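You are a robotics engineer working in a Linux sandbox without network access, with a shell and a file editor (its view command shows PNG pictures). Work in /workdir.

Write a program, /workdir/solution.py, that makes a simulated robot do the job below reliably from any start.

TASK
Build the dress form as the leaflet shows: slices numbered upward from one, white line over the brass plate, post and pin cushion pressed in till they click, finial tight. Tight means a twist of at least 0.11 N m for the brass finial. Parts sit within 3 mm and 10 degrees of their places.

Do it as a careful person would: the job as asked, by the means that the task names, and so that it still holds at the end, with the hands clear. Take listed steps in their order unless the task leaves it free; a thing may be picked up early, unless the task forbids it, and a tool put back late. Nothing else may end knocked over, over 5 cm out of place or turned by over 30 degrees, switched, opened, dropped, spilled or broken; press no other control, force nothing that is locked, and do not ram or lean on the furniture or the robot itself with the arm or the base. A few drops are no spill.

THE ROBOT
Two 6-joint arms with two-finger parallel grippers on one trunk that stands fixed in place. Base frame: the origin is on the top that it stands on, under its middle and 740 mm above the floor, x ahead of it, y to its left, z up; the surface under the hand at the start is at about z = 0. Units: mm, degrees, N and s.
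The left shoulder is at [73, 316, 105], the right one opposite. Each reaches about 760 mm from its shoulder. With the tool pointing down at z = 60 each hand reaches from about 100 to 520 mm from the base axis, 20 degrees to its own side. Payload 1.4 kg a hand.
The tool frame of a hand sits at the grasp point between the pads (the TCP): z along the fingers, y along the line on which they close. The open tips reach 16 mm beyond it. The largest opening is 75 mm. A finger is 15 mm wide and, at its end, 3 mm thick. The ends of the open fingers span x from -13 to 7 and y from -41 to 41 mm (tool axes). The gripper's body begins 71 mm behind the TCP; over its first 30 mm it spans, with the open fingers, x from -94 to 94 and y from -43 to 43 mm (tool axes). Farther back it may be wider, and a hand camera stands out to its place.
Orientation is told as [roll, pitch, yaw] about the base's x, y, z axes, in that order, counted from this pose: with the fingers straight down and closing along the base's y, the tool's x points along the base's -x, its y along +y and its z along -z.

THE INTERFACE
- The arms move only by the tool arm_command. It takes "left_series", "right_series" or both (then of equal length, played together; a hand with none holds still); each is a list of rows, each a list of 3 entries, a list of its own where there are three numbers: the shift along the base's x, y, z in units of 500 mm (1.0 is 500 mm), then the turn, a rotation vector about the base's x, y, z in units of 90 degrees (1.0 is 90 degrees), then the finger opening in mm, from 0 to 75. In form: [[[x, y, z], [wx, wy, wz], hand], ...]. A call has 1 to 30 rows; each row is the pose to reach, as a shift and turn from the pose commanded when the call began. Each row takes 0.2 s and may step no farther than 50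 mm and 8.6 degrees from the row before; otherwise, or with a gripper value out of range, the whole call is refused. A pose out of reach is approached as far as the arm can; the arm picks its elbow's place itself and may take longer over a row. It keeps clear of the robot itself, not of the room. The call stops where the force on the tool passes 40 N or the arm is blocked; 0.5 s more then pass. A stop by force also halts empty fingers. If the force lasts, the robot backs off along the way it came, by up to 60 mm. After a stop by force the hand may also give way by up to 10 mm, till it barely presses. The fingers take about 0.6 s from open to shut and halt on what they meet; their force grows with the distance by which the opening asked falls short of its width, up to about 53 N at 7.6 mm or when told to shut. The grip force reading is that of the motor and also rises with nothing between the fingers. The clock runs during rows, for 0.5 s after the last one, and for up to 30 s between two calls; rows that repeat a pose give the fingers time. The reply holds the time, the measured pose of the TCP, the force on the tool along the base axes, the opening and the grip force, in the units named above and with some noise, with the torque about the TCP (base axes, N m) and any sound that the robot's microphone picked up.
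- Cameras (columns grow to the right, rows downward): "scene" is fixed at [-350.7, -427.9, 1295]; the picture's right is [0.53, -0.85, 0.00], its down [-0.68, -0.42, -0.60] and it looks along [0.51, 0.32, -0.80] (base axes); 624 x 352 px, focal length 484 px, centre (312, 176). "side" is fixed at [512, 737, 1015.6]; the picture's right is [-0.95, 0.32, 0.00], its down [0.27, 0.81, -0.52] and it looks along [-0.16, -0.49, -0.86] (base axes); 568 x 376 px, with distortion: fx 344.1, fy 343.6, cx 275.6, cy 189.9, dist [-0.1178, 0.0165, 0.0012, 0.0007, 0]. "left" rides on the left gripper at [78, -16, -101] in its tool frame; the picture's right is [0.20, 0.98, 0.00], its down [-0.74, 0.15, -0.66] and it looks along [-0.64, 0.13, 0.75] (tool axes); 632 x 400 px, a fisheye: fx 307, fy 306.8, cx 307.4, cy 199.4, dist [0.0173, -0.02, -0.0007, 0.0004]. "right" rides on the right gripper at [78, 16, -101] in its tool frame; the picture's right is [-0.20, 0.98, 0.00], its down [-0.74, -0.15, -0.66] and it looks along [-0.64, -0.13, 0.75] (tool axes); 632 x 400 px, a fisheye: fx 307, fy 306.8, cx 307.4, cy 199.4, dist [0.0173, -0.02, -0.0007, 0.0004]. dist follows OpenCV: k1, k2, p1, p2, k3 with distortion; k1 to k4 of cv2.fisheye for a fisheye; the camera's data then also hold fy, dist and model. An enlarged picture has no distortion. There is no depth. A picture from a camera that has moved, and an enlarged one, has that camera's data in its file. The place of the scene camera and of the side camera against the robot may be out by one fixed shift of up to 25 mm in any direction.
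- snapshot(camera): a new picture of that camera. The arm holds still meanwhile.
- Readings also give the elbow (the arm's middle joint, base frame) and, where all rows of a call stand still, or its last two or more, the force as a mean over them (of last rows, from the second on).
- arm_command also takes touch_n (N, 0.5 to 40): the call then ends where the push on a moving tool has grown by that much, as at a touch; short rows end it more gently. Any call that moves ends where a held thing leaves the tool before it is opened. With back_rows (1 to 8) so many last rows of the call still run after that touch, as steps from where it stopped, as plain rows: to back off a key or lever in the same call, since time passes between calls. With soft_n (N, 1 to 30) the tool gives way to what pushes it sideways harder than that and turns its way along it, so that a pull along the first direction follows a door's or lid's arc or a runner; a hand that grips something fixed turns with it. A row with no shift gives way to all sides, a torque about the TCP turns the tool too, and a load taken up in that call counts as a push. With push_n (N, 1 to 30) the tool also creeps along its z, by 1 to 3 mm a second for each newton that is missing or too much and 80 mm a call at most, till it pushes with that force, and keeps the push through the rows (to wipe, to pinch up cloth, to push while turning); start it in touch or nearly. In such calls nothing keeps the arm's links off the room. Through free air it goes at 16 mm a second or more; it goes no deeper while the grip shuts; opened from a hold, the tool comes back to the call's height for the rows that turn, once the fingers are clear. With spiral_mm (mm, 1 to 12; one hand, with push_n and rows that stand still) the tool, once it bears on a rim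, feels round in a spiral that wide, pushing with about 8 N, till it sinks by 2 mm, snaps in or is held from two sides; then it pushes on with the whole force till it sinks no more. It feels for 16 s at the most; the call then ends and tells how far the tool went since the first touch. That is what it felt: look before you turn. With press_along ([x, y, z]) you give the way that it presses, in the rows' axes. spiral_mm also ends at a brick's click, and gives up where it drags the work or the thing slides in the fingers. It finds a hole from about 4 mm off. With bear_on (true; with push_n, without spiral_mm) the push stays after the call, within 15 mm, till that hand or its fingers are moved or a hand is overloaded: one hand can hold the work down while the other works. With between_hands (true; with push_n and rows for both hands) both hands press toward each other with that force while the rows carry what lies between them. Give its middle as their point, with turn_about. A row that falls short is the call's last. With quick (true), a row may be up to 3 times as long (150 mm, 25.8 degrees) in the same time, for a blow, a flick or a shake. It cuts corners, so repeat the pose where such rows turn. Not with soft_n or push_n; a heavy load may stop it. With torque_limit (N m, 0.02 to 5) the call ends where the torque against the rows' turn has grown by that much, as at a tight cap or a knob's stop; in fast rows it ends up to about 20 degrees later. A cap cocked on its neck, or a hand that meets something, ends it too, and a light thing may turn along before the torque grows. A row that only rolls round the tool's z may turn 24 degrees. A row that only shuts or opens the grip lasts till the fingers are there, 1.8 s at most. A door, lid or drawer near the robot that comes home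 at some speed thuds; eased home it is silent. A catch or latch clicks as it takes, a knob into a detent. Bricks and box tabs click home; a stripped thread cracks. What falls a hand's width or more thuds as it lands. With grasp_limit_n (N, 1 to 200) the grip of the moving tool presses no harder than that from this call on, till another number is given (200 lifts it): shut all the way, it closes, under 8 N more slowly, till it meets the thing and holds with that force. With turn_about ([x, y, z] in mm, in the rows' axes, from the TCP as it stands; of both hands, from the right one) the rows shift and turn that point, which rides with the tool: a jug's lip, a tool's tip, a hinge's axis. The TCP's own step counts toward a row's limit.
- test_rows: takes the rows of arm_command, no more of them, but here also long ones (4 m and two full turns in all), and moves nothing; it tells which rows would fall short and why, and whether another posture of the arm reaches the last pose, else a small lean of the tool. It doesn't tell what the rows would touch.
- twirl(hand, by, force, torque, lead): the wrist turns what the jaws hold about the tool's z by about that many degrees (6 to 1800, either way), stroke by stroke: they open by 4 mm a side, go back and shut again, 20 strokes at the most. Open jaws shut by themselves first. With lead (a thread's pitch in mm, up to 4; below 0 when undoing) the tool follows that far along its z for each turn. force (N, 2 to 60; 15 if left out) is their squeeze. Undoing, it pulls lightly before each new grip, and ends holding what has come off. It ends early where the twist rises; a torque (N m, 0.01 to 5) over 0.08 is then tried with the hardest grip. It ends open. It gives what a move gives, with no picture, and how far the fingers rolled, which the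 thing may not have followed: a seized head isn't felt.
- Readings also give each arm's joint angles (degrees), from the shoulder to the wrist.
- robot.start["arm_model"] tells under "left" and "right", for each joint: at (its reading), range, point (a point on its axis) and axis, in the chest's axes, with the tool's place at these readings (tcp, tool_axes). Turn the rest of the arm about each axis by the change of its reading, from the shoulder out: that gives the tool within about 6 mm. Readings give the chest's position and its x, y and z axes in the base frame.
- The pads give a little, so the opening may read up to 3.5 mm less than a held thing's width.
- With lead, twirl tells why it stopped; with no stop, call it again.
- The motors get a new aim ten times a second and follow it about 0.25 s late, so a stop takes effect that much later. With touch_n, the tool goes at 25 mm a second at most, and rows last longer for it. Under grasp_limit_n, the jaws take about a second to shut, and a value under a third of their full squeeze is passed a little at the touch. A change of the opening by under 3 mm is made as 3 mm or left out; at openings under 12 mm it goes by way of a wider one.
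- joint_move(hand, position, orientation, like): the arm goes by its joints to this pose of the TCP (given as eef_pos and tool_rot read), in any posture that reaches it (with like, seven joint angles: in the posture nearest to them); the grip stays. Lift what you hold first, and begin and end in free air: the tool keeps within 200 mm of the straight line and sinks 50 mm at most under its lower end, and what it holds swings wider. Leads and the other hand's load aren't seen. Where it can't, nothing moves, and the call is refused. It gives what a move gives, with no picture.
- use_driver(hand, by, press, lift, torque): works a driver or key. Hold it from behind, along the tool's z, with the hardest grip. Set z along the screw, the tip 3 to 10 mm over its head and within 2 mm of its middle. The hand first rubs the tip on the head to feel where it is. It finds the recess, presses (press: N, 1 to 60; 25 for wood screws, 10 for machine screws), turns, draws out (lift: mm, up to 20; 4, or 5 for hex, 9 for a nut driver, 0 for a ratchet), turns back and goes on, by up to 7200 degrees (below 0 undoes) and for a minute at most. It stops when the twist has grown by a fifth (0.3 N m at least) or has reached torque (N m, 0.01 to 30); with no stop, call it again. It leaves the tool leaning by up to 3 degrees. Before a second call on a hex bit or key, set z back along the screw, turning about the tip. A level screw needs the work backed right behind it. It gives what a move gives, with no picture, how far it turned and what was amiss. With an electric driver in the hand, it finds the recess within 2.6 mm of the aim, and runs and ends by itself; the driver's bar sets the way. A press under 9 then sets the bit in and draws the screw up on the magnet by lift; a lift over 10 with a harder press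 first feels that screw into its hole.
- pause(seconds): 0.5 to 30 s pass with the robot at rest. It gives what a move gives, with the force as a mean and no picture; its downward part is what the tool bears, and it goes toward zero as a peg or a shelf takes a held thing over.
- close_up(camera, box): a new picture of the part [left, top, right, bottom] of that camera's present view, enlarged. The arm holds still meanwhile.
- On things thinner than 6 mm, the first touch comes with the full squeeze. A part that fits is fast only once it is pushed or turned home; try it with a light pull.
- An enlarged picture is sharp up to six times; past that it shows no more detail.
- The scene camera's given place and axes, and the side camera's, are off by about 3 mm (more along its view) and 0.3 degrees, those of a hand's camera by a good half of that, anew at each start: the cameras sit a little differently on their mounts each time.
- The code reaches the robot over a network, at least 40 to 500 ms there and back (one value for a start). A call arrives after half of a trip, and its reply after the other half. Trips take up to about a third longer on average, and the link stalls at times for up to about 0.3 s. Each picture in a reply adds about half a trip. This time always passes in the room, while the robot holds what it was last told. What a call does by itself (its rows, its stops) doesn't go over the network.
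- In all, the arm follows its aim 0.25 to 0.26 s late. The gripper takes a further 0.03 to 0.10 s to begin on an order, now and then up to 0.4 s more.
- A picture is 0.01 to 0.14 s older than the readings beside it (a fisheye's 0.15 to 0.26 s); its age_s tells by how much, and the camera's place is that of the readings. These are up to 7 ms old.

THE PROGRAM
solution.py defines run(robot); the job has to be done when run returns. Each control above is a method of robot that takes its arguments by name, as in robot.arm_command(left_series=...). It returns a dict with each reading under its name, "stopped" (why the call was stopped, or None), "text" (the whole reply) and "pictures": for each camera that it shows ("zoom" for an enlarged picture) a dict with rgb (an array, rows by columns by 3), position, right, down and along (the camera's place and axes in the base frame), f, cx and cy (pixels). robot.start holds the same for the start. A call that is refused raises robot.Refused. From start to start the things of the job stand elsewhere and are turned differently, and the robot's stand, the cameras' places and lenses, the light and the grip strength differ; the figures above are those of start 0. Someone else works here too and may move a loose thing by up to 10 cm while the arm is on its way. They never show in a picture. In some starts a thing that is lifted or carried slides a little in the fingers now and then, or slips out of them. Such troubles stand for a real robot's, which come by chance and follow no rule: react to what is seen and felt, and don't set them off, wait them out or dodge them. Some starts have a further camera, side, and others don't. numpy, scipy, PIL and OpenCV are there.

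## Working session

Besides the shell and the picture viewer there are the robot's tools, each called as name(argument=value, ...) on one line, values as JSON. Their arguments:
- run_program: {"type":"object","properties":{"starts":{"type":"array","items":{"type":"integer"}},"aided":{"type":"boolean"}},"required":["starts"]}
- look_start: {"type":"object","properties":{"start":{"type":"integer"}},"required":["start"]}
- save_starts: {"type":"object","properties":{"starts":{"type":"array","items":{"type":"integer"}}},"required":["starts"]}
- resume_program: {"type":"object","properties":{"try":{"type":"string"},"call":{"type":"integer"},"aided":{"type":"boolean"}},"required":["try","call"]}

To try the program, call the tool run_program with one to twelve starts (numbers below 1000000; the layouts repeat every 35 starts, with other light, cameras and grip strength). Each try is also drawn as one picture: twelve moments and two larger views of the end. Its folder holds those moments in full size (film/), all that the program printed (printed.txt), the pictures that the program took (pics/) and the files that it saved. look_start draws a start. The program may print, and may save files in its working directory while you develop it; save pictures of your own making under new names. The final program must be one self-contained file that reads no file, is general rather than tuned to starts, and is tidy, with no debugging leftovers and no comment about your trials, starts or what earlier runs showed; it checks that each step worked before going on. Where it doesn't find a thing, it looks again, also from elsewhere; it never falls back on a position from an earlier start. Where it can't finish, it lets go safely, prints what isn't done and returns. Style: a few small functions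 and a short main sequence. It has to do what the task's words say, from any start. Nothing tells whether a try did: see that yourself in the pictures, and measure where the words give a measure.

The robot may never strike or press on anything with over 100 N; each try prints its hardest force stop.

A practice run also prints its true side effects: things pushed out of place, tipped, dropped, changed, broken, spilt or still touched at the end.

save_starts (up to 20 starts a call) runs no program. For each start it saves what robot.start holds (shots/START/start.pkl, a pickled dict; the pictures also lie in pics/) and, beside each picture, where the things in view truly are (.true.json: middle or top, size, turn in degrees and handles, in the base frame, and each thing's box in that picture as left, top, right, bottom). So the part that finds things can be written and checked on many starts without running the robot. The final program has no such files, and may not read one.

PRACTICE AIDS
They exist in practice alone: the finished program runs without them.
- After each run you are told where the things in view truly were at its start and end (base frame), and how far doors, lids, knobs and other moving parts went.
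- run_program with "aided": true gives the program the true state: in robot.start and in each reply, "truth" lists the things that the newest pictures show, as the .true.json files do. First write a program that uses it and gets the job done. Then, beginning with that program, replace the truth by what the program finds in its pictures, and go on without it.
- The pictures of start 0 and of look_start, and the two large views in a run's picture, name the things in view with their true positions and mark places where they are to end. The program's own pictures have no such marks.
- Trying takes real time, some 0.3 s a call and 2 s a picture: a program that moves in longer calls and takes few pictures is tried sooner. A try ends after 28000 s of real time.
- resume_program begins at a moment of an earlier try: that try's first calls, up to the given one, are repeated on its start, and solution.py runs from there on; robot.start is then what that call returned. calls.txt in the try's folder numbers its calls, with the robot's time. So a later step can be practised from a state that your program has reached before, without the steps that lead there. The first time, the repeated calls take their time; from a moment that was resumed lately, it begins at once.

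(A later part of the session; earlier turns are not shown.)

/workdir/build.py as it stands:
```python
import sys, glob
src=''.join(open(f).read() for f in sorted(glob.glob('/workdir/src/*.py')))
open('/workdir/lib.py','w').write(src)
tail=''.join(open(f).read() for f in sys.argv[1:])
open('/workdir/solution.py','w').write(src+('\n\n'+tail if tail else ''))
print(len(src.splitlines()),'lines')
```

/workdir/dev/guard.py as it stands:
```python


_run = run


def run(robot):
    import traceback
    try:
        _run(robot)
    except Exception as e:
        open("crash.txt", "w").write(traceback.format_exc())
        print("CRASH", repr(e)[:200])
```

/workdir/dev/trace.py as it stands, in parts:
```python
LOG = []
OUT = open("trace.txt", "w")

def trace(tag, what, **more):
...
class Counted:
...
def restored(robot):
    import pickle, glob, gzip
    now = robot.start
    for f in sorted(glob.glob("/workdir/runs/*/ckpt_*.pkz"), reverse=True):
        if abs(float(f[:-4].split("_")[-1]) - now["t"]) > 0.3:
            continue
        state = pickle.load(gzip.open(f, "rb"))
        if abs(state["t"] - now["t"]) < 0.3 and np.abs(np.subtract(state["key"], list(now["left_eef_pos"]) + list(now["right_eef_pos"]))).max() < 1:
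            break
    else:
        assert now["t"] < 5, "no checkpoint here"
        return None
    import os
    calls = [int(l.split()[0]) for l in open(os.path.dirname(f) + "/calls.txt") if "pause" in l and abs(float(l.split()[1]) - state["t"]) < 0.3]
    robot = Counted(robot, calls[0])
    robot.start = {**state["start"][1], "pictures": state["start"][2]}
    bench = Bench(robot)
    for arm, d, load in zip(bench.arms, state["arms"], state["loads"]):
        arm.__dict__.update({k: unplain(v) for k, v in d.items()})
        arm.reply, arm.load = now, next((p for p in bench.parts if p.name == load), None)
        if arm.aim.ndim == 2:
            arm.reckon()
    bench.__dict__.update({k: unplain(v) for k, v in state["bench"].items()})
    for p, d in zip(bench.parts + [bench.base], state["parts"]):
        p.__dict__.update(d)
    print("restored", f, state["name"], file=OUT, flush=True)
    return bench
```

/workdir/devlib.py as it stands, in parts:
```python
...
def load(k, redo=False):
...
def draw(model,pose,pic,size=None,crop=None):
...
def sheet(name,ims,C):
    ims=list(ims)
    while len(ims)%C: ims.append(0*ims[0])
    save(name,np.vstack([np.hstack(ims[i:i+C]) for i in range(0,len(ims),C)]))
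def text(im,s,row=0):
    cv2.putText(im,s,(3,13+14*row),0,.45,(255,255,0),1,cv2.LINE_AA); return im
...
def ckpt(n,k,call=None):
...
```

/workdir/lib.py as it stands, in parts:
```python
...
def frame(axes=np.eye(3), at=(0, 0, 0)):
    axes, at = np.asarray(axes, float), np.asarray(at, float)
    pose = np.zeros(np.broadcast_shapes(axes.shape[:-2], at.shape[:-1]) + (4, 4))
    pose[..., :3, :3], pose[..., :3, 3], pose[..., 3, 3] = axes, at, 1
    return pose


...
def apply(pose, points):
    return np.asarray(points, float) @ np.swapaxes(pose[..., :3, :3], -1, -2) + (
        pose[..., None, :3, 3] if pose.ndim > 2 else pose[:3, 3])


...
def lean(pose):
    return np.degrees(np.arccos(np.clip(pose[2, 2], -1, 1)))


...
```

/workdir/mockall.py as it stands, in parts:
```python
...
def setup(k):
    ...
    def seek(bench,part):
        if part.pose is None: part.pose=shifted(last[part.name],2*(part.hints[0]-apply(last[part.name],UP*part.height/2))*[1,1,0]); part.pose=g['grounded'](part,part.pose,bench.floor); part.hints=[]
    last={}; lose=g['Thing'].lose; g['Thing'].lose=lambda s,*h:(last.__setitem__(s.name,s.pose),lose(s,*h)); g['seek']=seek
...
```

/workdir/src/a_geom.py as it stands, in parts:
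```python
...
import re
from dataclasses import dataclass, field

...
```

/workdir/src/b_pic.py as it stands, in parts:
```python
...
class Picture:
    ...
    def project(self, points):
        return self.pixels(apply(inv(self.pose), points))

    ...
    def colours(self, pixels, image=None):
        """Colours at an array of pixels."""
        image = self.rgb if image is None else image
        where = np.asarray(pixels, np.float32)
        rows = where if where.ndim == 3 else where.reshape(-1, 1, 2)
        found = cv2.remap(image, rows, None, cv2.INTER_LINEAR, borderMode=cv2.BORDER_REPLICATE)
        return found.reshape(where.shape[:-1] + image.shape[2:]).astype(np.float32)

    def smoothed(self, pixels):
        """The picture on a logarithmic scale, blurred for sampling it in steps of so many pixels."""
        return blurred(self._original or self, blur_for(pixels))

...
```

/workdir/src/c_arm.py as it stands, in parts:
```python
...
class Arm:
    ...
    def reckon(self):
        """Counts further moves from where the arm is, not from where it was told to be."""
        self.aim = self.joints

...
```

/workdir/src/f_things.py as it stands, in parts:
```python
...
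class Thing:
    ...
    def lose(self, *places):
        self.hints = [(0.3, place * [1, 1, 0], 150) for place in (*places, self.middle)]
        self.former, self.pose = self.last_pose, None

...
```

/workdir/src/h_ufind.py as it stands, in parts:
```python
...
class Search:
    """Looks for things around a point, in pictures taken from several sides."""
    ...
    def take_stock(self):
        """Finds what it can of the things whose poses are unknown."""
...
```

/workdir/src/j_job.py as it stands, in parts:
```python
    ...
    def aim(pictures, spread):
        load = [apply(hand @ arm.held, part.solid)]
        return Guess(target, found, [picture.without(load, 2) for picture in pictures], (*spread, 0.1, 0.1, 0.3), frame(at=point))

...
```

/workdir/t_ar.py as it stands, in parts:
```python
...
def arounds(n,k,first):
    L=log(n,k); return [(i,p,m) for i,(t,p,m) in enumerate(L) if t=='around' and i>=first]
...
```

```bash
cd /workdir && sed -i 's/^from dataclasses import dataclass, field$/from dataclasses import dataclass, field, replace/' src/a_geom.py && head -30 src/a_geom.py && sed -i 's/2\*(part.hints\[0\]-apply/2*(part.hints[0][1]-apply/' mockall.py && cat mockdev.py && cat src/g_bench.py && cat src/c_arm.py
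```

```text
"""Builds the dress form with the two arms and their hand cameras.

Lengths are in mm, angles in degrees, poses are 4 x 4 matrices in the base frame.
"""
import contextlib
import copy
import functools
import itertools
import re
from dataclasses import dataclass, field, replace

import cv2
import numpy as np
from scipy import ndimage
from scipy.linalg import block_diag
from scipy.spatial.transform import Rotation

UP = np.array([0.0, 0.0, 1.0])
DOWN = np.diag([-1.0, 1.0, -1.0])


class Failed(Exception):
    """A step did not work."""


class Blocked(Failed):
    """An arm found no way to a pose."""


class Missing(Exception):
from mockall import *
k=int(sys.argv[1]); os.makedirs('/tmp/mock',exist_ok=True); os.chdir('/tmp/mock'); os.system('rm -f *')
r=Mock(pickle.load(open(f'/workdir/shots/{k}/start.pkl','rb')))
g={'__name__':'lib'}; exec(compile(open('/workdir/solution.py').read(),'/workdir/solution.py','exec'),g); fake(g,r)
ex=g['examine_post']; g['examine_post']=lambda b:None; g['merit']=lambda *a:1.0; g['survey']=survey=lambda bench:world(k,g,bench); g['STOP']=sys.argv[2]
g['run'](r); os.system('tail -n 4 trace.txt | cut -c1-200; cat crash.txt 2>/dev/null')


# ---------------------------------------------------------------- the table

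class Bench:
    """What is known of the table: its floor, what stands on it for good, the kit and the arms."""

    def __init__(self, robot):
        self.arms = [Arm(robot, "left"), Arm(robot, "right")]
        self.base, self.parts = base_plate(), kit()
        self.cushion, self.post, self.finial = self.parts[0], self.parts[1], self.parts[-1]
        self.centre = self.wood = self.sheet = None
        self.pictures, self.rng = [], np.random.default_rng(0)
        self.discord = np.zeros(3)    # from where the watching arm sees the form to where the building arm does
        self.floor = Ground()
        self.fixed = Ground(40 + 2 * np.maximum(0, Ground.PLACES[..., 0] - 480))

    def other(self, arm):
        return self.arms[arm is self.arms[0]]

    def nearest(self, point):
        return min(self.arms, key=lambda arm: norm(point - arm.foot))

    @property
    def builder(self):
        return self.nearest(self.base.pose[:3, 3])

    def footing(self):
        """The floor with the base's plate."""
        return self.floor if self.base.pose is None else self.floor.with_solid(self.base.points)

    def stand(self):
        """Heights of the robot's own stand and of the fixed things."""
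        ground = self.fixed.with_points(np.array([[0, 0, 900.0]]), 38).with_points(np.array([[0, 0, 130.0]]), 62)
        for arm in self.arms:
            ground = ground.with_points(np.array([arm.foot + UP * 110]), 40)
            ground = ground.with_solid(arm.foot + box((-56, 56), (-119, 119), (0, 54)).reshape(-1, 3))
        return ground

    def things(self, *without):
        """The same with the base and the parts that are not in a hand."""
        ground = self.stand()
        if self.base.pose is not None and self.base not in without:
            ground = ground.with_solid(apply(self.base.pose, box((-16, 16), (-16, 16), (0, SOCKET)).reshape(-1, 3)))
        for part in self.parts:
            if part.last_pose is not None and part not in without and all(part is not arm.load for arm in self.arms):
                ground = ground.with_solid(part.points)
        return ground

    def room(self, arm, *without, alone=False, built=False):
        """The free space for an arm; alone leaves the other arm out, built counts the finished form in."""
        other, ground = self.other(arm), self.things(*without)
        if built:
            ground = ground.with_solid(oval(POST + 20, 42) + self.base.pose[:3, 3])
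        if not alone:
            ground = ground.with_points(other.points, 16)
        return Room(arm, self.footing(), ground)

    def move(self, arm, pose):
        """Takes an arm to a pose; the other one makes way where it has to."""
        other = self.other(arm)
        if not arm.reaches(pose):
            raise Failed(f"a pose is out of the {arm.name} arm's reach")
        if self.room(arm).margin(pose, 75.0) < self.room(arm, alone=True).margin(pose, 75.0):
            self.park(other, pose)
        try:
            travel(self.room(arm), pose)
        except Blocked:
            self.park(other, pose)
            travel(self.room(arm), pose)

    def park(self, arm, others_goal=None):
        """Folds an arm back, toward its own side as far as there is room, and clear of where the other one is to go."""
        azimuths, other = arm.side * np.array([15, 0, -15, 30, -30, 50, 70, 90]), self.other(arm)
        poses = np.array([tool(arm.foot + 150 * toward(azimuth) + UP * 190, azimuth, 25) for azimuth in azimuths])
        room = self.room(arm, alone=True).margin(poses, arm.gap)
        if others_goal is not None:
            needed = Ground().with_points(other.points_at(other.joints_for(others_goal)), 16).heights > 0
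            room = np.minimum(room, [Ground.distances(needed).at(arm.points_at(q)).min() / 1.5 for q in arm.joints_for(poses)])
        if apart(arm.pose, poses[room.argmax()])[0] > 15:
            travel(self.room(arm), poses[room.argmax()])

    def set_base(self, pose):
        self.base.pose = pose
        for part in self.parts:
            if part.mounted:
                part.pose = pose @ part.seat


# ---------------------------------------------------------------- one arm

OFFSET, SAG, MOUNT_TURN, MOUNT_SHIFT, FOOT_SHIFT = slice(0, 6), 6, slice(7, 10), slice(10, 13), slice(13, 16)
ERROR_SPREAD = np.array([1.5, 1.5, 1.5, 4, 4, 4, 0.3, 0.2, 0.2, 0.2, 1.5, 1.5, 2.0, 6, 4, 4])


class Arm:
    """One arm: its readings, its calibration and its elementary moves.

    Poses going in and out are true poses; the calibration turns them into readings and back.
    """

    def __init__(self, robot, name):
        self.robot, self.name, self.reply = robot, name, robot.start
        self.foot = np.array([*robot.start["arm_model"][name]["point"][0][:2], 0.0])
        self.side = np.sign(self.foot[1])
        self.errors, self.stand = np.zeros(len(ERROR_SPREAD)), frame()
        self.aim, self.lead, self.gap, self.load, self.held = self.joints, np.zeros(6), 75.0, None, None
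        self.fisheye = Picture(robot.start["pictures"][name], name, None, None, self.gap)
        self.given_mount = self.fisheye.mount = inv(self.reading) @ self.fisheye.read_pose
        self.sounds = ""

    def value(self, key):
        return np.array(self.reply[f"{self.name}_{key}"], float)

    @property
    def reading(self):
        axes = Rotation.from_euler("xyz", self.value("tool_rot"), degrees=True).as_matrix()
        return frame(axes @ DOWN, self.value("eef_pos"))

    @property
    def clicked(self):
        return "snap" in self.sounds or "click" in self.sounds

    def read_joints(self, reading):
        return solve_joints(reading, self.foot)

    @property
    def joints(self):
        yaw, lift, _, bend, pitch, swing, spin = self.value("joint angles")
        q = self.read_joints(self.reading)
        told = np.array([-self.side * yaw, lift, bend, pitch, self.side * (swing - 90), self.side * spin])
        return q if np.abs(q - told).max() < 1 else told

    def slack(self, q, errors=None):
        """True joint angles less the read ones."""
        errors = self.errors if errors is None else errors
        reach = np.sin(np.radians(q[..., 1])) + 0.6 * np.sin(np.radians(q[..., 1] + q[..., 2] - FOREARM_BEND))
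        return errors[OFFSET] + errors[SAG] * reach[..., None] * np.eye(6)[1]

    def true_pose(self, q, errors=None):
        errors = self.errors if errors is None else errors
        return self.stand @ links(q + self.slack(q, errors), self.foot + errors[FOOT_SHIFT])[-1]

    def mount(self, errors=None):
        errors = self.errors if errors is None else errors
        return self.given_mount @ frame(rot(errors[MOUNT_TURN]), errors[MOUNT_SHIFT])

    @property
    def pose(self):
        return self.true_pose(self.joints)

    def joints_for(self, pose, margin=2.0):
        """Joint readings at which the tool truly has this pose; nan where there are none."""
        q = solve_joints(inv(self.stand) @ pose, self.foot + self.errors[FOOT_SHIFT])
        q = q - self.slack(q)
        inside = leeway(q).min(-1) > margin
        return np.where(inside[..., None], q, np.nan)

    def reaches(self, poses, margin=2.0):
        return bool(np.isfinite(self.joints_for(np.asarray(poses), margin)).all())

    def play(self, joints, rest=0, **options):
        """Commands a series of joint readings, as far as there are any. Returns why it was stopped, or None.

        Each joint is told to go a little farther, by as much as its friction holds it back.
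        """
        within = np.logical_and.accumulate(np.isfinite(joints).all(1))
        series = [self.aim + self.lead]
        for q in joints[within]:
            self.aim, self.lead = q, np.clip(self.lead + 4 * (q - self.aim), -JOINT_LAG, JOINT_LAG)
            series.append(self.aim + self.lead)
        stopped = self.command(links(series + series[-1:] * rest, self.foot)[-1], **options)
        self.feel_load()
        return stopped or (None if within.all() else "out of reach")

    def feel_load(self):
        if self.load and (self.value("finger_gap") < 3 or "left the tool" in str(self.reply["stopped"])):
            part, self.load = self.load, None
            part.lose(self.pose[:3, 3])
            raise Failed(f"the {part.name} slipped out of the fingers")

    def command(self, readings, **options):
        """Moves the tool from the first of these poses through the others."""
        readings = [readings[0]] + [pose for a, b in zip(readings, readings[1:]) for pose in between(a, b, 48, 8.3)]
        while len(readings) > 1:
            origin, size = readings[0], 1
            while size < min(30, len(readings) - 1) and apart(readings[size + 1], origin)[1] < 150:
                size += 1
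            rows = [[((pose[:3, 3] - origin[:3, 3]) / 500).tolist(),
                     (rotvec(pose @ inv(origin)) / 90).tolist(), float(self.gap)] for pose in readings[1:size + 1]]
            self.reply = self.robot.arm_command(**{f"{self.name}_series": rows}, **options)
            self.sounds += " ".join(line for line in self.reply["text"].splitlines() if line.startswith("heard"))
            if self.reply["stopped"]:
                self.aim, self.lead = self.joints, np.zeros(6)
                return self.reply["stopped"]
            if short := re.search(r"out of reach.*?row (\d+)", self.reply["text"]):
                reached = self.read_joints(readings[int(short[1]) - 1])
                self.aim = reached - self.lead if np.isfinite(reached).all() else self.joints
                return "out of reach"
            readings = readings[size:]
        return None

    @property
    def goal(self):
        """The true pose that was last commanded."""
        return self.true_pose(self.aim)

    def reckon(self):
        """Counts further moves from where the arm is, not from where it was told to be."""
        self.aim = self.joints

    def follow(self, poses, rest=0, **options):
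        return self.play(self.joints_for(np.array(poses), margin=-1), rest, **options)

    def line(self, pose, step=15.0, rest=0, **options):
        """Moves straight to a pose."""
        return self.follow(between(self.goal, pose, step), rest, **options)

    def settle(self, pose, within=0.7, tries=6):
        """Comes to rest at a nearby pose in free air; the last bit is made up by halves, as the joints jitter."""
        for _ in range(tries):
            distance, angle = apart(self.pose, pose)
            if distance < within and angle < within:
                break
            self.reckon()
            if distance < 3.5 and self.reaches(pose, -1):
                self.aim = (self.aim + self.joints_for(pose, -1)) / 2
            self.line(pose, rest=1)
        self.reckon()

    def grip(self, gap, force=200):
        self.gap = gap
        self.play(self.aim[None], rest=1, grasp_limit_n=force)
        return float(self.value("finger_gap"))

    def press(self, origin, force):
        """Sets the soft joints off from a posture so that the tool pushes down with a force and nothing else."""
        slopes = (links(origin + 0.01 * np.eye(6), self.foot)[-1][:, 2, 3] - links(origin, self.foot)[-1][2, 3]) / 0.01
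        goal = origin - force * slopes * np.degrees(1e-3) / JOINT_STIFFNESS
        return self.play(joint_steps(self.aim, goal, 1.0), rest=1)

    def place_camera(self, picture):
        read = links(picture.joints, self.foot)[-1]
        picture.pose = self.true_pose(picture.joints) @ self.mount() @ inv(read @ self.given_mount) @ picture.read_pose
        picture.mount = inv(self.true_pose(picture.joints)) @ picture.pose
        return picture

    def picture(self, data):
        return self.place_camera(Picture(data, self.name, self.joints, None, float(self.value("finger_gap"))))

    def snapshot(self):
        return self.picture(self.robot.snapshot(camera=self.name)["pictures"][self.name])

    def close_up(self, point, radius):
        """An enlarged picture of what lies within a radius of a point."""
        local = apply(inv(self.pose @ self.mount()), point)
        height, width = self.fisheye.rgb.shape[:2]
        half = np.clip(self.fisheye.focal[0] * radius / norm(local), 53, 150)
        u, v = np.clip(self.fisheye.pixels(local), half, [width - half, height - half])
        corners = [int(u - half), int(v - half), int(u + half), int(v + half)]
        return self.picture(self.robot.close_up(camera=self.name, box=corners)["pictures"]["zoom"])

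    def hand_solids(self, gap):
        """The hand's convex pieces, in the tool frame."""
        camera = apply(self.mount(), box((-12, 12), (-12, 12), (-24, 0)))
        stalk = np.array([box((-20, -10), (-5, 5), (-140, -130))[0], (camera[:, :, 0] + camera.mean((0, 1, 2))) / 2])
        return finger_solids(gap) + [PALM, MOTOR, camera, stalk]

    def hand_points(self, gap):
        """Points on the hand, in the tool frame."""
        return np.concatenate([filled(solid, 15 if solid is MOTOR else 9) for solid in self.hand_solids(gap)])

    def body(self, q, hand):
        """Points on the arm and on the hand for rows of joint readings, and whether the hand spares its own arm."""
        shoulder, elbow, end, _, pose = self.stand @ links(q + self.slack(q), self.foot + self.errors[FOOT_SHIFT])
        hand = apply(pose, hand)
        beside = apply(inv(shoulder), hand)
        beside[..., 2] -= np.clip(beside[..., 2], 0, UPPER_ARM)
        post = hand - self.foot - UP * np.clip(hand[..., 2:], 0, SHOULDER[2])
        points = [apply(shoulder, UPPER_POINTS), apply(elbow, FORE_POINTS), apply(end, WRIST_POINTS), hand]
        return np.concatenate(points, -2), np.minimum(norm(beside), norm(post)).min(-1) > 59

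    def points_at(self, q):
        return self.body(q[None], self.hand_points(75.0))[0][0]

    @property
    def points(self):
        return self.points_at(self.joints)

    @property
    def hulls(self):
        return [apply(self.pose, filled(solid, 20)) for solid in self.hand_solids(float(self.value("finger_gap")))]


UPPER_POINTS = filled(box((-32, 32), (-32, 32), (90, 300)), 22)
FORE_POINTS = filled(box((-55, 45), (-32, 32), (0, 280)), 22)
WRIST_POINTS = filled(box((-30, 85), (-32, 32), (-105, 0)), 22)


# ---------------------------------------------------------------- free space

class Ground:
    """Heights of everything on the table, on a grid; the arms keep above it."""

    CELL, CORNER, SHAPE = 2.0, np.array([-120.0, -900.0]), (480, 1050)
    PLACES = np.moveaxis(np.indices(SHAPE), 0, -1) * CELL + CORNER

    def __init__(self, heights=None):
        self.heights = np.zeros(self.SHAPE, np.float32) if heights is None else heights.astype(np.float32)

    @classmethod
    def cells(cls, points):
        index = np.rint((np.asarray(points)[..., :2] - cls.CORNER) / cls.CELL).astype(int)
        return np.clip(index[..., 0], 0, cls.SHAPE[0] - 1), np.clip(index[..., 1], 0, cls.SHAPE[1] - 1)

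    @classmethod
    def distances(cls, mask):
        """The distance from the nearest cell of a mask, in the place of heights."""
        return cls(cv2.distanceTransform((~mask).astype(np.uint8), cv2.DIST_L2, 5) * cls.CELL)

    def at(self, points):
        return self.heights[self.cells(points)]

    def with_solid(self, points):
        """The ground with the outline of these points raised to the highest of them."""
        heights, mask = self.heights.copy(), np.zeros(self.SHAPE, np.uint8)
        cv2.fillConvexPoly(mask, cv2.convexHull(np.stack(self.cells(points)[::-1], -1).astype(np.int32)), 1)
        heights[mask > 0] = np.maximum(heights[mask > 0], np.max(np.asarray(points)[:, 2]))
        return Ground(heights)

    def with_points(self, points, radius):
        heights = np.zeros(self.SHAPE, np.float32)
        np.maximum.at(heights, self.cells(points), points[:, 2])
        return Ground(np.maximum(self.heights, Ground(heights).grown(radius).heights))

    def grown(self, radius, how=cv2.MORPH_DILATE):
        size = 2 * int(round(radius / self.CELL)) + 1
        return Ground(cv2.morphologyEx(self.heights, how, cv2.getStructuringElement(cv2.MORPH_ELLIPSE, (size, size))))

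    def opened(self, radius):
        return self.grown(radius, cv2.MORPH_OPEN)

    @property
    def surface(self):
        return np.dstack([self.PLACES, self.heights])


class Room:
    """Tells how far an arm stays from the floor it may graze and from the things it has to avoid."""

    MARGINS = np.array([1.5, 4, 8, 14, 22])

    def __init__(self, arm, floor, things):
        self.arm, self.floor = arm, floor
        grown = np.array([things.grown(margin).heights for margin in self.MARGINS])
        self.tops = np.where(grown > 0, grown + self.MARGINS[:, None, None], -99).astype(np.float32)

    def margins(self, q, hand):
        """Room above the floor and around things, for rows of joint readings; negative where there is none."""
        points, spared = self.arm.body(q, hand)
        rows, columns = Ground.cells(points)
        free = (points[..., 2] > self.tops[:, rows, columns]).all(-1) & spared
        return (points[..., 2] - self.floor.heights[rows, columns]).min(-1), np.where(free.T, self.MARGINS, -1).max(-1)

    def margin(self, poses, gap, spare=2.0):
        """Room around things for poses of the hand; negative where a pose is barred."""
        q = self.arm.joints_for(np.reshape(poses, (-1, 4, 4)), spare)
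        result, hand = np.full(len(q), -1.0), self.arm.hand_points(gap)
        inside = np.flatnonzero(np.isfinite(q[:, 0]))
        for part in np.split(inside, range(100, len(inside), 100)) if len(inside) else []:
            above, around = self.margins(q[part], hand)
            result[part] = np.where(above > -3, around, -1)
        return result.reshape(np.shape(poses)[:-2])


def joint_steps(a, b, size):
    count = int(np.max(np.abs(b - a) * [1.5, 1.3, 1.2, 0.8, 0.7, 0.6]) / size) + 1
    return a + (b - a) * np.arange(1, count + 1)[:, None] / count


def find_path(start, goal, is_free, rng):
    """Waypoints in joint space between two free postures, by two trees that grow together; or None."""
    def passes(a, b):
        return is_free(joint_steps(a, b, 2.0)).all()

    low = np.minimum(np.minimum(start, goal) - 10, [start[0] - 20, -70, 50, 20, -30, -60])
    high = np.maximum(np.maximum(start, goal) + 10, [start[0] + 20, 30, 150, 84, 30, 60])
    low, high = np.maximum(low, JOINT_LOW + 3), np.minimum(high, JOINT_HIGH - 3)
    trees = [[[start]], [[goal]]]
    path = [start, goal] if passes(start, goal) else None
    for turn in range(1500):
        if path:
            break
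        grow, meet = trees[turn % 2], trees[1 - turn % 2]
        wish = rng.uniform(low, high)
        branch = min(grow, key=lambda way: norm(way[-1] - wish))
        step = branch[-1] + (wish - branch[-1]) * min(1, rng.uniform(10, 60) / norm(wish - branch[-1]))
        if passes(branch[-1], step):
            grow.append(branch + [step])
            other = min(meet, key=lambda way: norm(way[-1] - step))
            if passes(step, other[-1]):
                path = (grow[-1] + other[::-1])[::-1 if turn % 2 else 1]
    for _ in range(30 if path and len(path) > 2 else 0):
        fine = [start] + [q for a, b in zip(path, path[1:]) for q in joint_steps(a, b, 12.0)]
        i, j = sorted(rng.choice(len(fine), 2, replace=False))
        if passes(fine[i], fine[j]):
            path = fine[:i + 1] + fine[j:]
    return path


def row_steps(path, foot):
    """Cuts a joint path into evenly long rows that the arm accepts."""
    fine = np.concatenate([path[:1]] + [joint_steps(a, b, 0.4) for a, b in zip(path, path[1:])])
    poses = links(fine, foot)[-1]
    distance, angle = apart(poses[1:], poses[:-1])
    progress = np.concatenate([[0], np.cumsum(np.maximum(distance / 36, angle / 6.8))])
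    count = int(progress[-1]) + 1
    marks = np.concatenate([[0.4], np.arange(1, count), [count - 0.4, count]]) * progress[-1] / count
    return fine[np.minimum(np.searchsorted(progress, marks), len(fine) - 1)]


def travel(room, goal):
    """Moves the room's arm, with what it holds, through free air to a pose."""
    arm = room.arm
    ends = np.array([arm.joints, arm.joints_for(goal)])
    hand, places = arm.hand_points(max(arm.gap, float(arm.value("finger_gap")))), arm.true_pose(ends)
    hand = np.concatenate([hand, apply(arm.held, arm.load.solid)]) if arm.load else hand

    def clearance(q):
        above, around = room.margins(q, hand)
        return np.minimum(above / 2, around)

    at_ends = clearance(ends)
    if at_ends[1] < 0:
        raise Blocked(f"no room for the {arm.name} arm")

    def is_free(q):
        distance, angle = apart(arm.true_pose(q)[:, None], places)
        needed = (at_ends - [slack, 3] + (distance + 2 * angle) / 6).min(1)
        return clearance(q) >= np.minimum(needed, most)

    for most, slack in ((22, 3), (8, 3), (4, 8), (4, 20)):
        path = find_path(*ends, is_free, np.random.default_rng(0))
        if path:
            arm.reckon()
            stopped = arm.play(row_steps(np.array(path), arm.foot), rest=2)
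            if not stopped:
                return
            if stopped != "out of reach":
                raise Failed(f"the {arm.name} arm was stopped on its way: {stopped}")
            arm.line(shifted(arm.pose, 30 * UP), rest=1)
            break
    raise Blocked(f"no free way for the {arm.name} arm")
```

```bash
cd /workdir && export OMP_NUM_THREADS=1 OPENBLAS_NUM_THREADS=1 && python3 build.py dev/trace.py dev/full.py dev/guard.py && time python3 mockdev.py 0 collar; ls runs/039_start12 runs/039_start13; tail -n 5 runs/039_start12/calls.txt | cut -c1-200; tail -n 5 runs/039_start13/calls.txt | cut -c1-200; cat tr.sh; cat t_ar.py; cat devlib.py; ls dev
```

```text
2592 lines
sink left t=0.0 [328.5 131.5 260.8] F[ 0.1 -1.   0. ] gap 30.0 depth=22.0 lead=0.5 off=[-0.1  0.1] turn=[-0.1 -0.2 -0.1]
down left t=0.0 [327.6 131.3 179. ] F[ 0.1 -1.   0. ] gap 30.0 depth=103.8 want=103.0 off=[-0.9 -0. ] stopped=None
#30 seat collar score 0.90 at [332.1 129.7  31.9] lean 0 moved [0. 0. 0.] [ 0.  0. -0.]
== checkpoint call 135 t=0.0 cpu=30 before after mount collar
runs/039_start12:
calls.txt
ckpt_139_329.3.pkz
ckpt_202_435.5.pkz
ckpt_257_521.6.pkz
ckpt_360_736.2.pkz
ckpt_431_850.4.pkz
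ckpt_487_946.6.pkz
ckpt_524_1008.9.pkz
ckpt_552_1048.8.pkz
ckpt_581_1091.3.pkz
ckpt_72_219.8.pkz
ckpt_76_227.5.pkz
ckpt_77_232.8.pkz
ckpt_93_260.6.pkz
film
film.png
log.pkl
pics
printed.txt
solution.py
survey2.pkl
trace.txt

runs/039_start13:
calls.txt
ckpt_1012_2210.0.pkz
ckpt_1075_2309.1.pkz
ckpt_1126_2382.4.pkz
ckpt_1173_2446.7.pkz
ckpt_1239_2547.5.pkz
ckpt_1281_2605.1.pkz
ckpt_1330_2659.6.pkz
ckpt_197_844.5.pkz
ckpt_218_879.8.pkz
ckpt_234_907.1.pkz
ckpt_282_972.4.pkz
ckpt_390_1127.4.pkz
ckpt_434_1189.8.pkz
ckpt_479_1255.8.pkz
ckpt_513_1309.1.pkz
ckpt_570_1393.7.pkz
ckpt_632_1491.4.pkz
ckpt_694_1578.9.pkz
ckpt_749_1657.1.pkz
ckpt_75_213.8.pkz
ckpt_837_1818.4.pkz
ckpt_899_1901.5.pkz
film
film.png
log.pkl
pics
printed.txt
solution.py
survey2.pkl
trace.txt
773 1936.8 s arm_command
774 1937.0 s close_up
775 1941.8 s arm_command
776 1942.1 s close_up
777 1966.2 s arm_command
1544 3311.5 s arm_command
1545 3311.6 s close_up
1546 3317.4 s arm_command
1547 3317.5 s close_up
1548 3323.2 s arm_command
#!/bin/bash
# tr.sh RUN START FROM_REGEX [N] [exclude regex]
awk "/$3/{p=1} p" /workdir/runs/$1_start$2/trace.txt | grep -Ev "${5:-^sink|^press| side | around }" | sed -E 's/ +/ /g; s/\[ /[/g; s/ t=[0-9.]+//; s/ F\[[^]]*\]//; s/score //; s/array//g' | cut -c1-${W:-150} | head -${4:-40}
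from devlib import *
import sys
def arounds(n,k,first):
    L=log(n,k); return [(i,p,m) for i,(t,p,m) in enumerate(L) if t=='around' and i>=first]
def crop(p,point,r,size=300):
    c=p.project(np.array(point,float)); h=r*p.focal[0]/norm(point-p.eye); s=size/(2*h)
    return cv2.warpAffine(p.rgb,np.array([[s,0,size/2-s*c[0]],[0,s,size/2-s*c[1]]]),(size,size),flags=cv2.INTER_CUBIC)
if __name__=='__main__':
    ims=[]
    for n,k,first,pt in [(39,13,375,(450,-10,20)),(39,12,132,(88,158,7))]:
        for i,p,m in arounds(n,k,first)[:4]: ims.append(text(crop(p,np.array(pt),70),f'{k}#{i}'))
    sheet('a',ims,4)
import pickle, glob, os, numpy as np, cv2
import lib
from lib import *
from truth import truth
class R: pass
def mk(d):
    p=Picture.__new__(Picture); p.__dict__.update(d); p._smoothed={}; return p
def load(k, redo=False):
    cache=f'/workdir/data/cal{k}.pkl'
    f=sorted(glob.glob(f'/workdir/runs/*_start{k}/survey.pkl'))[0]
    start,ds=pickle.load(open(f,'rb'))
    r=R(); r.start=start
    arms=[Arm(r,'left'),Arm(r,'right')]
    if os.path.exists(cache) and not redo:
        errs,ds,points=pickle.load(open(cache,'rb'))
        for a,e in zip(arms,errs): a.errors=e
        pics=[mk(d) for d in ds]
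    else:
        pics=[mk(d) for d in ds]
        points=calibrate(arms,pics)
        for p in pics: p._free=None
        pickle.dump(([a.errors for a in arms],[p.__dict__ for p in pics],points),open(cache,'wb'))
    return arms,pics,points
def save(name,rgb):
    cv2.imwrite(f'/workdir/v/{name}.png',np.ascontiguousarray(np.clip(rgb,0,255).astype(np.uint8)[...,::-1]))
def mosaic(pics,xs,ys,z):
    P=np.stack([*np.meshgrid(xs,ys,indexing='ij'),np.full((len(xs),len(ys)),float(z))],-1)
    best=np.zeros(P.shape[:2]); img=np.zeros(P.shape,np.float32)
    for p in pics:
        px=p.project(P); d=P-p.eye
        res=p.focal[0]/norm(d)*np.abs(unit(d)[...,2])*p.shows(px)
        m=res>best; img[m]=p.colours(px)[m]; best=np.maximum(best,res)
    return img

class M:
    def __init__(s,shape,discs=()): s.shape,s.discs=shape,discs
def draw(model,pose,pic,size=None,crop=None):
    im=pic.rgb.copy(); k=1
    pts=in_sight(model.shape,apply(inv(pose),pic.eye),model.discs)[0]
    px=pic.project(apply(pose,pts))
    if crop:
        c=pic.project(apply(pose,model.shape[:,:3].mean(0))); h=max(12,crop*pic.focal[0]/norm(pose[:3,3]-pic.eye)); k=size/(2*h)
        A=np.array([[k,0,size/2-k*c[0]],[0,k,size/2-k*c[1]]]); im=cv2.warpAffine(im,A,(size,size),flags=cv2.INTER_CUBIC); px=px@A[:,:2].T+A[:,2]
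    elif size:
        k=size/im.shape[1]; im=cv2.resize(im,None,fx=k,fy=k,interpolation=cv2.INTER_AREA); px=(px+.5)*k-.5
    for u,v in px: cv2.circle(im,(int(u*16),int(v*16)),16,(0,255,255),-1,cv2.LINE_AA,4)
    return im
def sheet(name,ims,C):
    ims=list(ims)
    while len(ims)%C: ims.append(0*ims[0])
    save(name,np.vstack([np.hstack(ims[i:i+C]) for i in range(0,len(ims),C)]))
def text(im,s,row=0):
    cv2.putText(im,s,(3,13+14*row),0,.45,(255,255,0),1,cv2.LINE_AA); return im
np.set_printoptions(suppress=True,linewidth=220,precision=2)
def getlog(n,k='*'):
    f=open(glob.glob(f'/workdir/runs/{n:03d}_start{k}/log.pkl')[0],'rb'); out=[]
    def pic(d):
        p=mk(d)
        if p.rgb.ndim<3: p.rgb=cv2.imdecode(p.rgb,1)
        if 'mask' in d: p._free=np.unpackbits(d['mask'])[:p.rgb.shape[0]*p.rgb.shape[1]].reshape(p.rgb.shape[:2])>0
        return p
    while True:
        try: t,d,m=pickle.load(f)
        except EOFError: return out
        if 'side' in m: m['side']=pic(m['side'])
        out.append((t,pic(d),m))
KIT={p.name:p for p in kit()+[base_plate()]}
def overlay(pic,items,size=400):
    im=pic.rgb.copy(); im[~pic.free]=(im[~pic.free]*.6+[30,0,0]).astype(np.uint8)
    k=size/im.shape[1]; im=cv2.resize(im,(size,int(im.shape[0]*k)),interpolation=cv2.INTER_AREA)
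    for (model,pose),c in zip(items,[(0,255,255),(255,255,0),(255,0,255)]*20):
        px=(pic.project(apply(pose,in_sight(model.shape,apply(inv(pose),pic.eye),model.discs)[0]))+.5)*k-.5
        for u,v in px: cv2.circle(im,(int(u*16),int(v*16)),12,c,-1,cv2.LINE_AA,4)
    out=np.zeros((size,size,3),np.uint8); out[:len(im)]=im[:size]
    return out
def show(n,idx,k='*',size=400,C=4,name='a'):
    L=getlog(n,k); ims=[]
    for i in idx:
        t,p,m=L[i]; items=[(KIT[m['part']],m['pose'])] if 'pose' in m else []
        if 'target' in m: items.append((KIT[m['target'][0]],m['target'][1]))
        for q in [p]+([m['side']] if 'side' in m else []): ims.append(text(overlay(q,items,size),f"#{i} {t} {m.get('part')} {m.get('score',0):.2f}"))
    sheet(name,ims,C)
lib.trace=lambda *a,**k: print('  ',*a,k or '')
def bench_for(k):
    arms,pics,P=load(k)
    b=Bench(arms[0].robot); b.arms=arms
    return b,pics,P
def mapped(k,redo=False):
    b,pics,P=bench_for(k); f=f'/workdir/data/map{k}.pkl'
    if redo or not os.path.exists(f):
        map_table(b,pics,P); pickle.dump((b.arms[0].stand,b.centre,b.wood,b.floor.heights,b.fixed.heights,b.sheet),open(f,'wb'))
    else:
        L,b.centre,b.wood,fl,fx,b.sheet=pickle.load(open(f,'rb')); b.floor,b.fixed=Ground(fl),Ground(fx)
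        for a in b.arms: a.stand=L
        for p in pics: p.pose=L@p.pose
    return b,pics
STARTS=(0,2,4,5,7,8,9,12,13,16,17,18)
def true_parts(k):
    """name -> (middle, truth entry) in the calibrated frame"""
    s=pickle.load(open('/workdir/data/gauge.pkl','rb'))[k]; out={}
    for t in truth(k):
        c=np.array(t['centre'],float); w=(c[0]+1j*c[1])*s[0]+s[1]
        if 'slice' in t['name']:
            cands=[n for n in range(1,13) if ['blue','pink','yellow','green'][(n-1)%4] in t['name']]
            n='slice %d'%min(cands,key=lambda n: abs(np.ptp(KIT[f'slice {n}'].solid[:,1])-t['size'][0])+abs(np.ptp(KIT[f'slice {n}'].solid[:,0])-t['size'][1]))
        else: n=next((m for m in ('neck ring','collar','stem','neck','cushion','finial','post') if m in t['name']),t['name'])
        out[n]=(np.array([w.real,w.imag,c[2]]),dict(t,yaw=t['yaw']+np.degrees(np.angle(s[0]))))
    return out
def searched(k):
    b,pics=mapped(k); f=f'/tmp/search{k}.pkl'; c=b.centre
    if os.path.exists(f):
        L=pickle.load(open(f,'rb')); oh=lib.overhead; it=iter(L); lib.overhead=lambda *a:next(it); S=Search(b,pics,c,560,.34); lib.overhead=oh
    else:
        oh=lib.overhead; L=[]; lib.overhead=lambda *a:(L.append(oh(*a)),L[-1])[1]; S=Search(b,pics,c,560,.34); lib.overhead=oh; pickle.dump(L,open(f,'wb'))
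    return b,pics,S
def ckpt(n,k,call=None):
    import gzip
    fs=sorted(glob.glob(f'/workdir/runs/{n:03d}_start{k}/ckpt_{call or "*"}_*.pkz'),key=lambda f:int(f.split('_')[-2]))
    s=pickle.load(gzip.open(fs[-1],'rb')); r=R(); r.start={**s['start'][1],'pictures':s['start'][2]}; b=Bench(r)
    un=lambda o: Ground(o[1]) if o[0]=='Ground' else o[1]
    for a,d in zip(b.arms,s['arms']):
        a.__dict__.update({k:un(v) for k,v in d.items()}); T=links(a.aim,a.foot)[-1]; q=a.aim
        a.reply={**r.start,a.name+'_eef_pos':T[:3,3],a.name+'_tool_rot':Rotation.from_matrix(T[:3,:3]@DOWN).as_euler('xyz',degrees=True),a.name+'_joint angles':[-a.side*q[0],q[1],0,q[2],q[3],90+a.side*q[4],a.side*q[5]]}
    b.__dict__.update({k:un(v) for k,v in s['bench'].items()})
    for p,d in zip(b.parts+[b.base],s['parts']): p.__dict__.update(d)
    return b
_L={}
def log(n,k):
    if (n,k) not in _L: _L.clear(); _L[n,k]=getlog(n,k)
    return _L[n,k]
def shows(items,size=300,C=4):
    ims=[]
    for n,k,i in items:
        t,p,m=log(n,k)[i]; it=[(KIT[m['part']],m['pose'])] if 'pose' in m else []
        ims.append(text(overlay(p,it,size),f"{k}#{i} {t} {m.get('part')} {m.get('score',0):.2f}"))
    sheet('a',ims,C)
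close.py
e1.py
e2.py
e3.py
e4.py
e5.py
e6.py
e7.py
e8.py
full.py
guard.py
old_survey.txt
probe.py
resume0.py
survey.py
trace.py
w0.py
real	0m31.042s
user	0m29.875s
sys	0m0.646s
```

```bash
cd /workdir && export OMP_NUM_THREADS=1 OPENBLAS_NUM_THREADS=1 && cat > t_flip.py <<'E'
from t_ar import *
import time
lib.trace=lambda *a,**k:None
def test(n,k,first,name,pt,hint):
    b=ckpt(n,k); part=next(p for p in b.parts if p.name==name)
    part.tried=[frame()]; part.lose(np.array(hint,float)); part.hints=[]
    A=arounds(n,k,first)[:4]; pics=[p for i,p,m in A]
    for p in pics: p.play=2.0
    print([ (i,m['at']) for i,p,m in A])
    t=time.time(); S=Search(b,pics,A[0][2]['at'],150); S.take_stock()
    print(name, S.found.get(part), None if part.pose is None else (part.middle, lean(part.pose)), [(round(h[0],2),h[1].round(),round(h[2])) for h in part.hints], round(time.time()-t))
    if part.pose is not None:
        face = apply(part.pose, np.multiply.outer([0.5, 0.65, 0.8], part.solid * [1, 1, 0]).reshape(-1, 3))
        print([round(float(p.colours(p.project(face), p.smoothed(1))[:, 2].std()),3) for p in pics])
        return [text(draw(part,part.pose,p,300,60),name) for p in pics]
    return []
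ims=test(39,12,132,'slice 6',(88,158,7),(88,161,0))+test(39,13,375,'finial',(450,-10,20),(450,-10,0))
sheet('a',ims,4)
E
python3 t_flip.py; cat src/b_pic.py
```

```text
[(133, array([165.42, 140.98,   0.  ])), (134, array([165.42, 140.98,   0.  ])), (135, array([165.42, 140.98,   0.  ])), (136, array([165.42, 140.98,   0.  ]))]
slice 6 0.75976436009298 (array([ 84.78, 163.81,   6.55]), np.float64(179.48035612767632)) [] 37
[0.118, 0.015, 0.019, 0.024]
[(376, array([439.61,   3.2 ,   0.  ])), (377, array([439.61,   3.2 ,   0.  ])), (378, array([439.61,   3.2 ,   0.  ])), (379, array([439.61,   3.2 ,   0.  ]))]
finial None None [(np.float64(0.42), array([438.,  -3.,   0.]), 64), (np.float64(0.38), array([438.,  -3.,   0.]), 64), (np.float64(0.23), array([441.,  -2.,   0.]), 64), (np.float64(0.22), array([441.,  -3.,   0.]), 64)] 2


# ---------------------------------------------------------------- pictures

def blur_for(pixels):
    return 2 ** int(np.clip(round(np.log2(pixels)), 0, 4))


@functools.lru_cache(16)
def blurred(picture, blur):
    return np.log(cv2.GaussianBlur(picture.rgb.astype(np.float32), None, 0.6 * blur) + 25)


@functools.lru_cache(10)
def edge_directions(picture, blur):
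    image = blurred(picture, blur_for(blur / 2))
    across, down = (cv2.Sobel(image, cv2.CV_32F, *order, scale=max(1, blur / 2) / 4) for order in ((1, 0), (0, 1)))
    power = (across ** 2 + down ** 2).sum(2)
    directions = np.dstack([(down ** 2 - across ** 2).sum(2), -2 * (across * down).sum(2)])
    directions /= (0.5 * power + cv2.GaussianBlur(power, None, 1.5 * blur) + 0.06 ** 2)[..., None]
    return cv2.GaussianBlur(directions, None, 0.6 * blur)


class Picture:
    """A picture of a hand camera with its lens and its calibrated pose."""

    _free = _original = None
    play = 0.7                        # by how much it may disagree with other pictures (mm)

    def __init__(self, data, hand, joints, mount, gap):
        self.rgb = np.asarray(data["rgb"])
        self.hand, self.joints, self.gap = hand, joints, gap
        self.centre = np.array([data["cx"], data["cy"]]) - 0.5
        self.focal = np.array([data["f"], data.get("fy", data["f"])])
        self.lens = data["dist"] if data.get("model") == "fisheye" else None
        axes = Rotation.from_matrix(np.transpose([data["right"], data["down"], data["along"]]))
        self.read_pose = frame(axes.as_matrix(), data["position"])
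        self.pose, self.mount = self.read_pose, mount

    @property
    def eye(self):
        return self.pose[:3, 3]

    def bend(self, angle):
        return 1 + np.polyval([*self.lens[::-1], 0], angle ** 2)

    def pixels(self, local):
        if self.lens is None:
            plane = local[..., :2] / np.maximum(local[..., 2:], 1e-3)
        else:
            angle = np.minimum(np.arctan2(norm(local[..., :2]), local[..., 2]), 1.5)
            plane = unit(local[..., :2]) * (angle * self.bend(angle))[..., None]
        return np.clip(plane * self.focal + self.centre, -9000, 9000)

    def project(self, points):
        return self.pixels(apply(inv(self.pose), points))

    def rays(self, pixels):
        """Directions in the camera's own axes."""
        plane = (np.asarray(pixels, float) - self.centre) / self.focal
        if self.lens is None:
            return unit(np.concatenate([plane, np.ones_like(plane[..., :1])], -1))
        angle = radius = norm(plane)
        for _ in range(6):
            angle = radius / self.bend(angle)
        return np.concatenate([unit(plane) * np.sin(angle)[..., None], np.cos(angle)[..., None]], -1)

    def cover(self, solids, margin=1.5):
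        """Mask of the pixels within a margin (mm) of convex solids, each given by points on it."""
        mask = np.zeros(self.rgb.shape[:2], np.uint8)
        distance = max([norm(solid - self.eye).mean() for solid in solids[:1]] + [100])
        for solid in solids:
            cv2.fillConvexPoly(mask, cv2.convexHull(self.project(solid).astype(np.int32)), 1)
        return cv2.distanceTransform(1 - mask, cv2.DIST_L2, 3) <= margin * self.focal[0] / distance

    @property
    def free(self):
        """Mask of the pixels that show neither the gripper nor the lens's rim."""
        if self._free is None:
            hand = self.pose @ inv(self.mount)
            self._free = ~self.cover([apply(hand, filled(solid, 15)) for solid in finger_solids(self.gap) + [PALM + 5 * UP]])
            if self.lens is not None:
                grid = np.indices(self._free.shape)[::-1].transpose(1, 2, 0)
                self._free &= norm(grid - self.centre) < self.focal[0]
            self._free[[0, 1, -2, -1]] = self._free[:, [0, 1, -2, -1]] = False
        return self._free

    def without(self, solids, margin=1.5):
        """A copy in which these solids hide what is behind them."""
        other = copy.copy(self)
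        other._free, other._original = self.free & ~self.cover(solids, margin), self._original or self
        return other

    def shows(self, pixels):
        height, width = self.free.shape
        u, v = np.moveaxis(np.rint(pixels).astype(int), -1, 0)
        return self.free[np.clip(v, 0, height - 1), np.clip(u, 0, width - 1)]

    def colours(self, pixels, image=None):
        """Colours at an array of pixels."""
        image = self.rgb if image is None else image
        where = np.asarray(pixels, np.float32)
        rows = where if where.ndim == 3 else where.reshape(-1, 1, 2)
        found = cv2.remap(image, rows, None, cv2.INTER_LINEAR, borderMode=cv2.BORDER_REPLICATE)
        return found.reshape(where.shape[:-1] + image.shape[2:]).astype(np.float32)

    def smoothed(self, pixels):
        """The picture on a logarithmic scale, blurred for sampling it in steps of so many pixels."""
        return blurred(self._original or self, blur_for(pixels))

    def lines(self, pixels):
        """Edges, widened to about so many pixels, as the cosine and sine of twice their direction."""
        return edge_directions(self._original or self, blur_for(pixels)) * self.free[..., None]
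```

View /workdir/v/a.png

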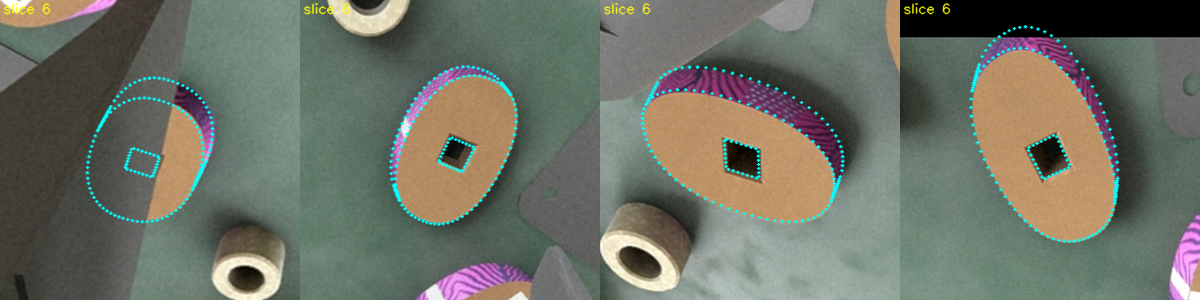

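```bash
cd /workdir && export OMP_NUM_THREADS=1 OPENBLAS_NUM_THREADS=1 && python3 - <<'E'
s=open('dev/trace.py').read()
s=s.replace('''    for f in sorted(glob.glob("/workdir/runs/*/ckpt_*.pkz"), reverse=True):
        if abs(float''','''    forced = FORCED.get(round(now["t"]))
    for f in [forced[0]] if forced else sorted(glob.glob("/workdir/runs/*/ckpt_*.pkz"), reverse=True):
        if forced:
            state = pickle.load(gzip.open(f, "rb"))
            break
        if abs(float''')
s=s.replace('''    robot = Counted(robot, calls[0])
''','''    robot = Counted(robot, forced[1] if forced else calls[0])
''')
s=s.replace('''        if arm.aim.ndim == 2:
            arm.reckon()
''','''        if arm.aim.ndim == 2 or forced:
            arm.reckon()
''')
s=s.replace('''    print("restored", f''','''    if forced:
        forced[2](bench)
    print("restored", f''')
s=s.replace('LOG = []\n','LOG, FORCED = [], {}\n')
open('dev/trace.py','w').write(s)
open('dev/lost.py','w').write('''

def losing(name, hint):
    def do(bench):
        part = next(p for p in bench.parts if p.name == name)
        for p in bench.parts + [bench.base]:
            p.hints = []
        part.tried.append(frame())
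        part.lose(np.array(hint, float))
    return do


FORCED[1966] = ("/workdir/runs/039_start12/ckpt_581_1091.3.pkz", 777, losing("slice 6", (165, 141, 0)))
FORCED[3323] = ("/workdir/runs/039_start13/ckpt_1330_2659.6.pkz", 1548, losing("finial", (440, 3, 0)))
''')
E
tail -n 12 runs/039_start12/trace.txt | cut -c1-200; tail -n 6 runs/039_start13/trace.txt | cut -c1-200; python3 build.py dev/trace.py dev/full.py dev/lost.py dev/guard.py
```

```text
found [130. 735.   0.] {}
#201 around base score 0.00
#202 around base score 0.00
#203 around base score 0.00
#204 around base score 0.00
found [330. 735.   0.] {}
#205 around base score 0.00
#206 around base score 0.00
#207 around base score 0.00
#208 around base score 0.00
found [530. 735.   0.] {}
end left t=1966.2 [205.1 339.2 191.2] F[0.3 0.5 0.6] gap 75.0 calls=777
#448 around base score 0.00
#449 around base score 0.00
#450 around base score 0.00
#451 around base score 0.00
found [133. 831.   0.] {}
end left t=3323.2 [205.  338.2 190. ] F[-0.3  0.1  0.1] gap 74.9 calls=1548
2592 lines
```

resume_program(try="039_start12", call=777)

```text
start 12: the program ran to its end; ended at 3630 s after 804 calls; force stops 0; side effects: none; picture: runs/040_start12/film.png
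truly, at the start (base frame, mm): brass collar middle [372.0, 101.0, 13.0], turned 21.0 degrees; turned stem middle [545.0, -160.0, 17.0], turned -50.0 degrees; blue body slice middle [245.0, -19.0, 15.0], turned -177.0 degrees; pink body slice middle [207.0, 406.0, 14.0], turned -129.0 degrees; yellow body slice middle [242.0, 73.0, 15.0], turned -87.0 degrees; green body slice middle [367.0, 496.0, 15.0], turned 0.0 degrees; blue body slice middle [262.0, 590.0, 15.0], turned 0.0 degrees; pink body slice middle [169.0, 138.0, 7.0], turned -82.0 degrees; yellow body slice middle [362.0, -132.0, 15.0], turned 115.0 degrees; green body slice middle [367.0, 595.0, 15.0], turned 180.0 degrees; blue body slice middle [367.0, -20.0, 15.0], turned 0.0 degrees; pink body slice middle [152.0, 223.0, 7.0], turned -14.0 degrees; yellow body slice middle [262.0, -110.0, 15.0], turned 180.0 degrees; green body slice middle [446.0, 141.0, 13.0], turned 81.0 degrees; linen neck middle [62.0, 102.0, 9.0], turned 57.0 degrees; neck ring middle [443.0, 346.0, 11.0], turned -130.0 degrees
truly, at the end (base frame, mm): brass collar middle [330.0, 240.0, 36.0], turned 57.0 degrees; turned stem middle [329.0, 240.0, 56.0], turned -27.0 degrees; blue body slice middle [330.0, 242.0, 77.0], turned -26.0 degrees; pink body slice middle [330.0, 242.0, 90.0], turned -24.0 degrees; yellow body slice middle [330.0, 242.0, 103.0], turned -24.0 degrees; green body slice middle [329.0, 241.0, 116.0], turned -25.0 degrees; blue body slice middle [329.0, 239.0, 129.0], turned -22.0 degrees; pink body slice middle [328.0, 238.0, 142.0], turned -25.0 degrees; yellow body slice middle [328.0, 238.0, 155.0], turned -23.0 degrees; green body slice middle [327.0, 235.0, 168.0], turned -23.0 degrees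; blue body slice middle [327.0, 236.0, 180.0], turned -25.0 degrees; pink body slice middle [327.0, 237.0, 193.0], turned -25.0 degrees; yellow body slice middle [329.0, 240.0, 206.0], turned -24.0 degrees; green body slice middle [329.0, 240.0, 219.0], turned -24.0 degrees; linen neck middle [329.0, 240.0, 235.0], turned 144.0 degrees; neck ring middle [329.0, 240.0, 248.0], turned -42.0 degrees
Trying again: the slice 9 slipped out of the fingers
Trying again: the slice 12 is not where it was
Trying again: the neck is not where it was
The dress form is built.
```

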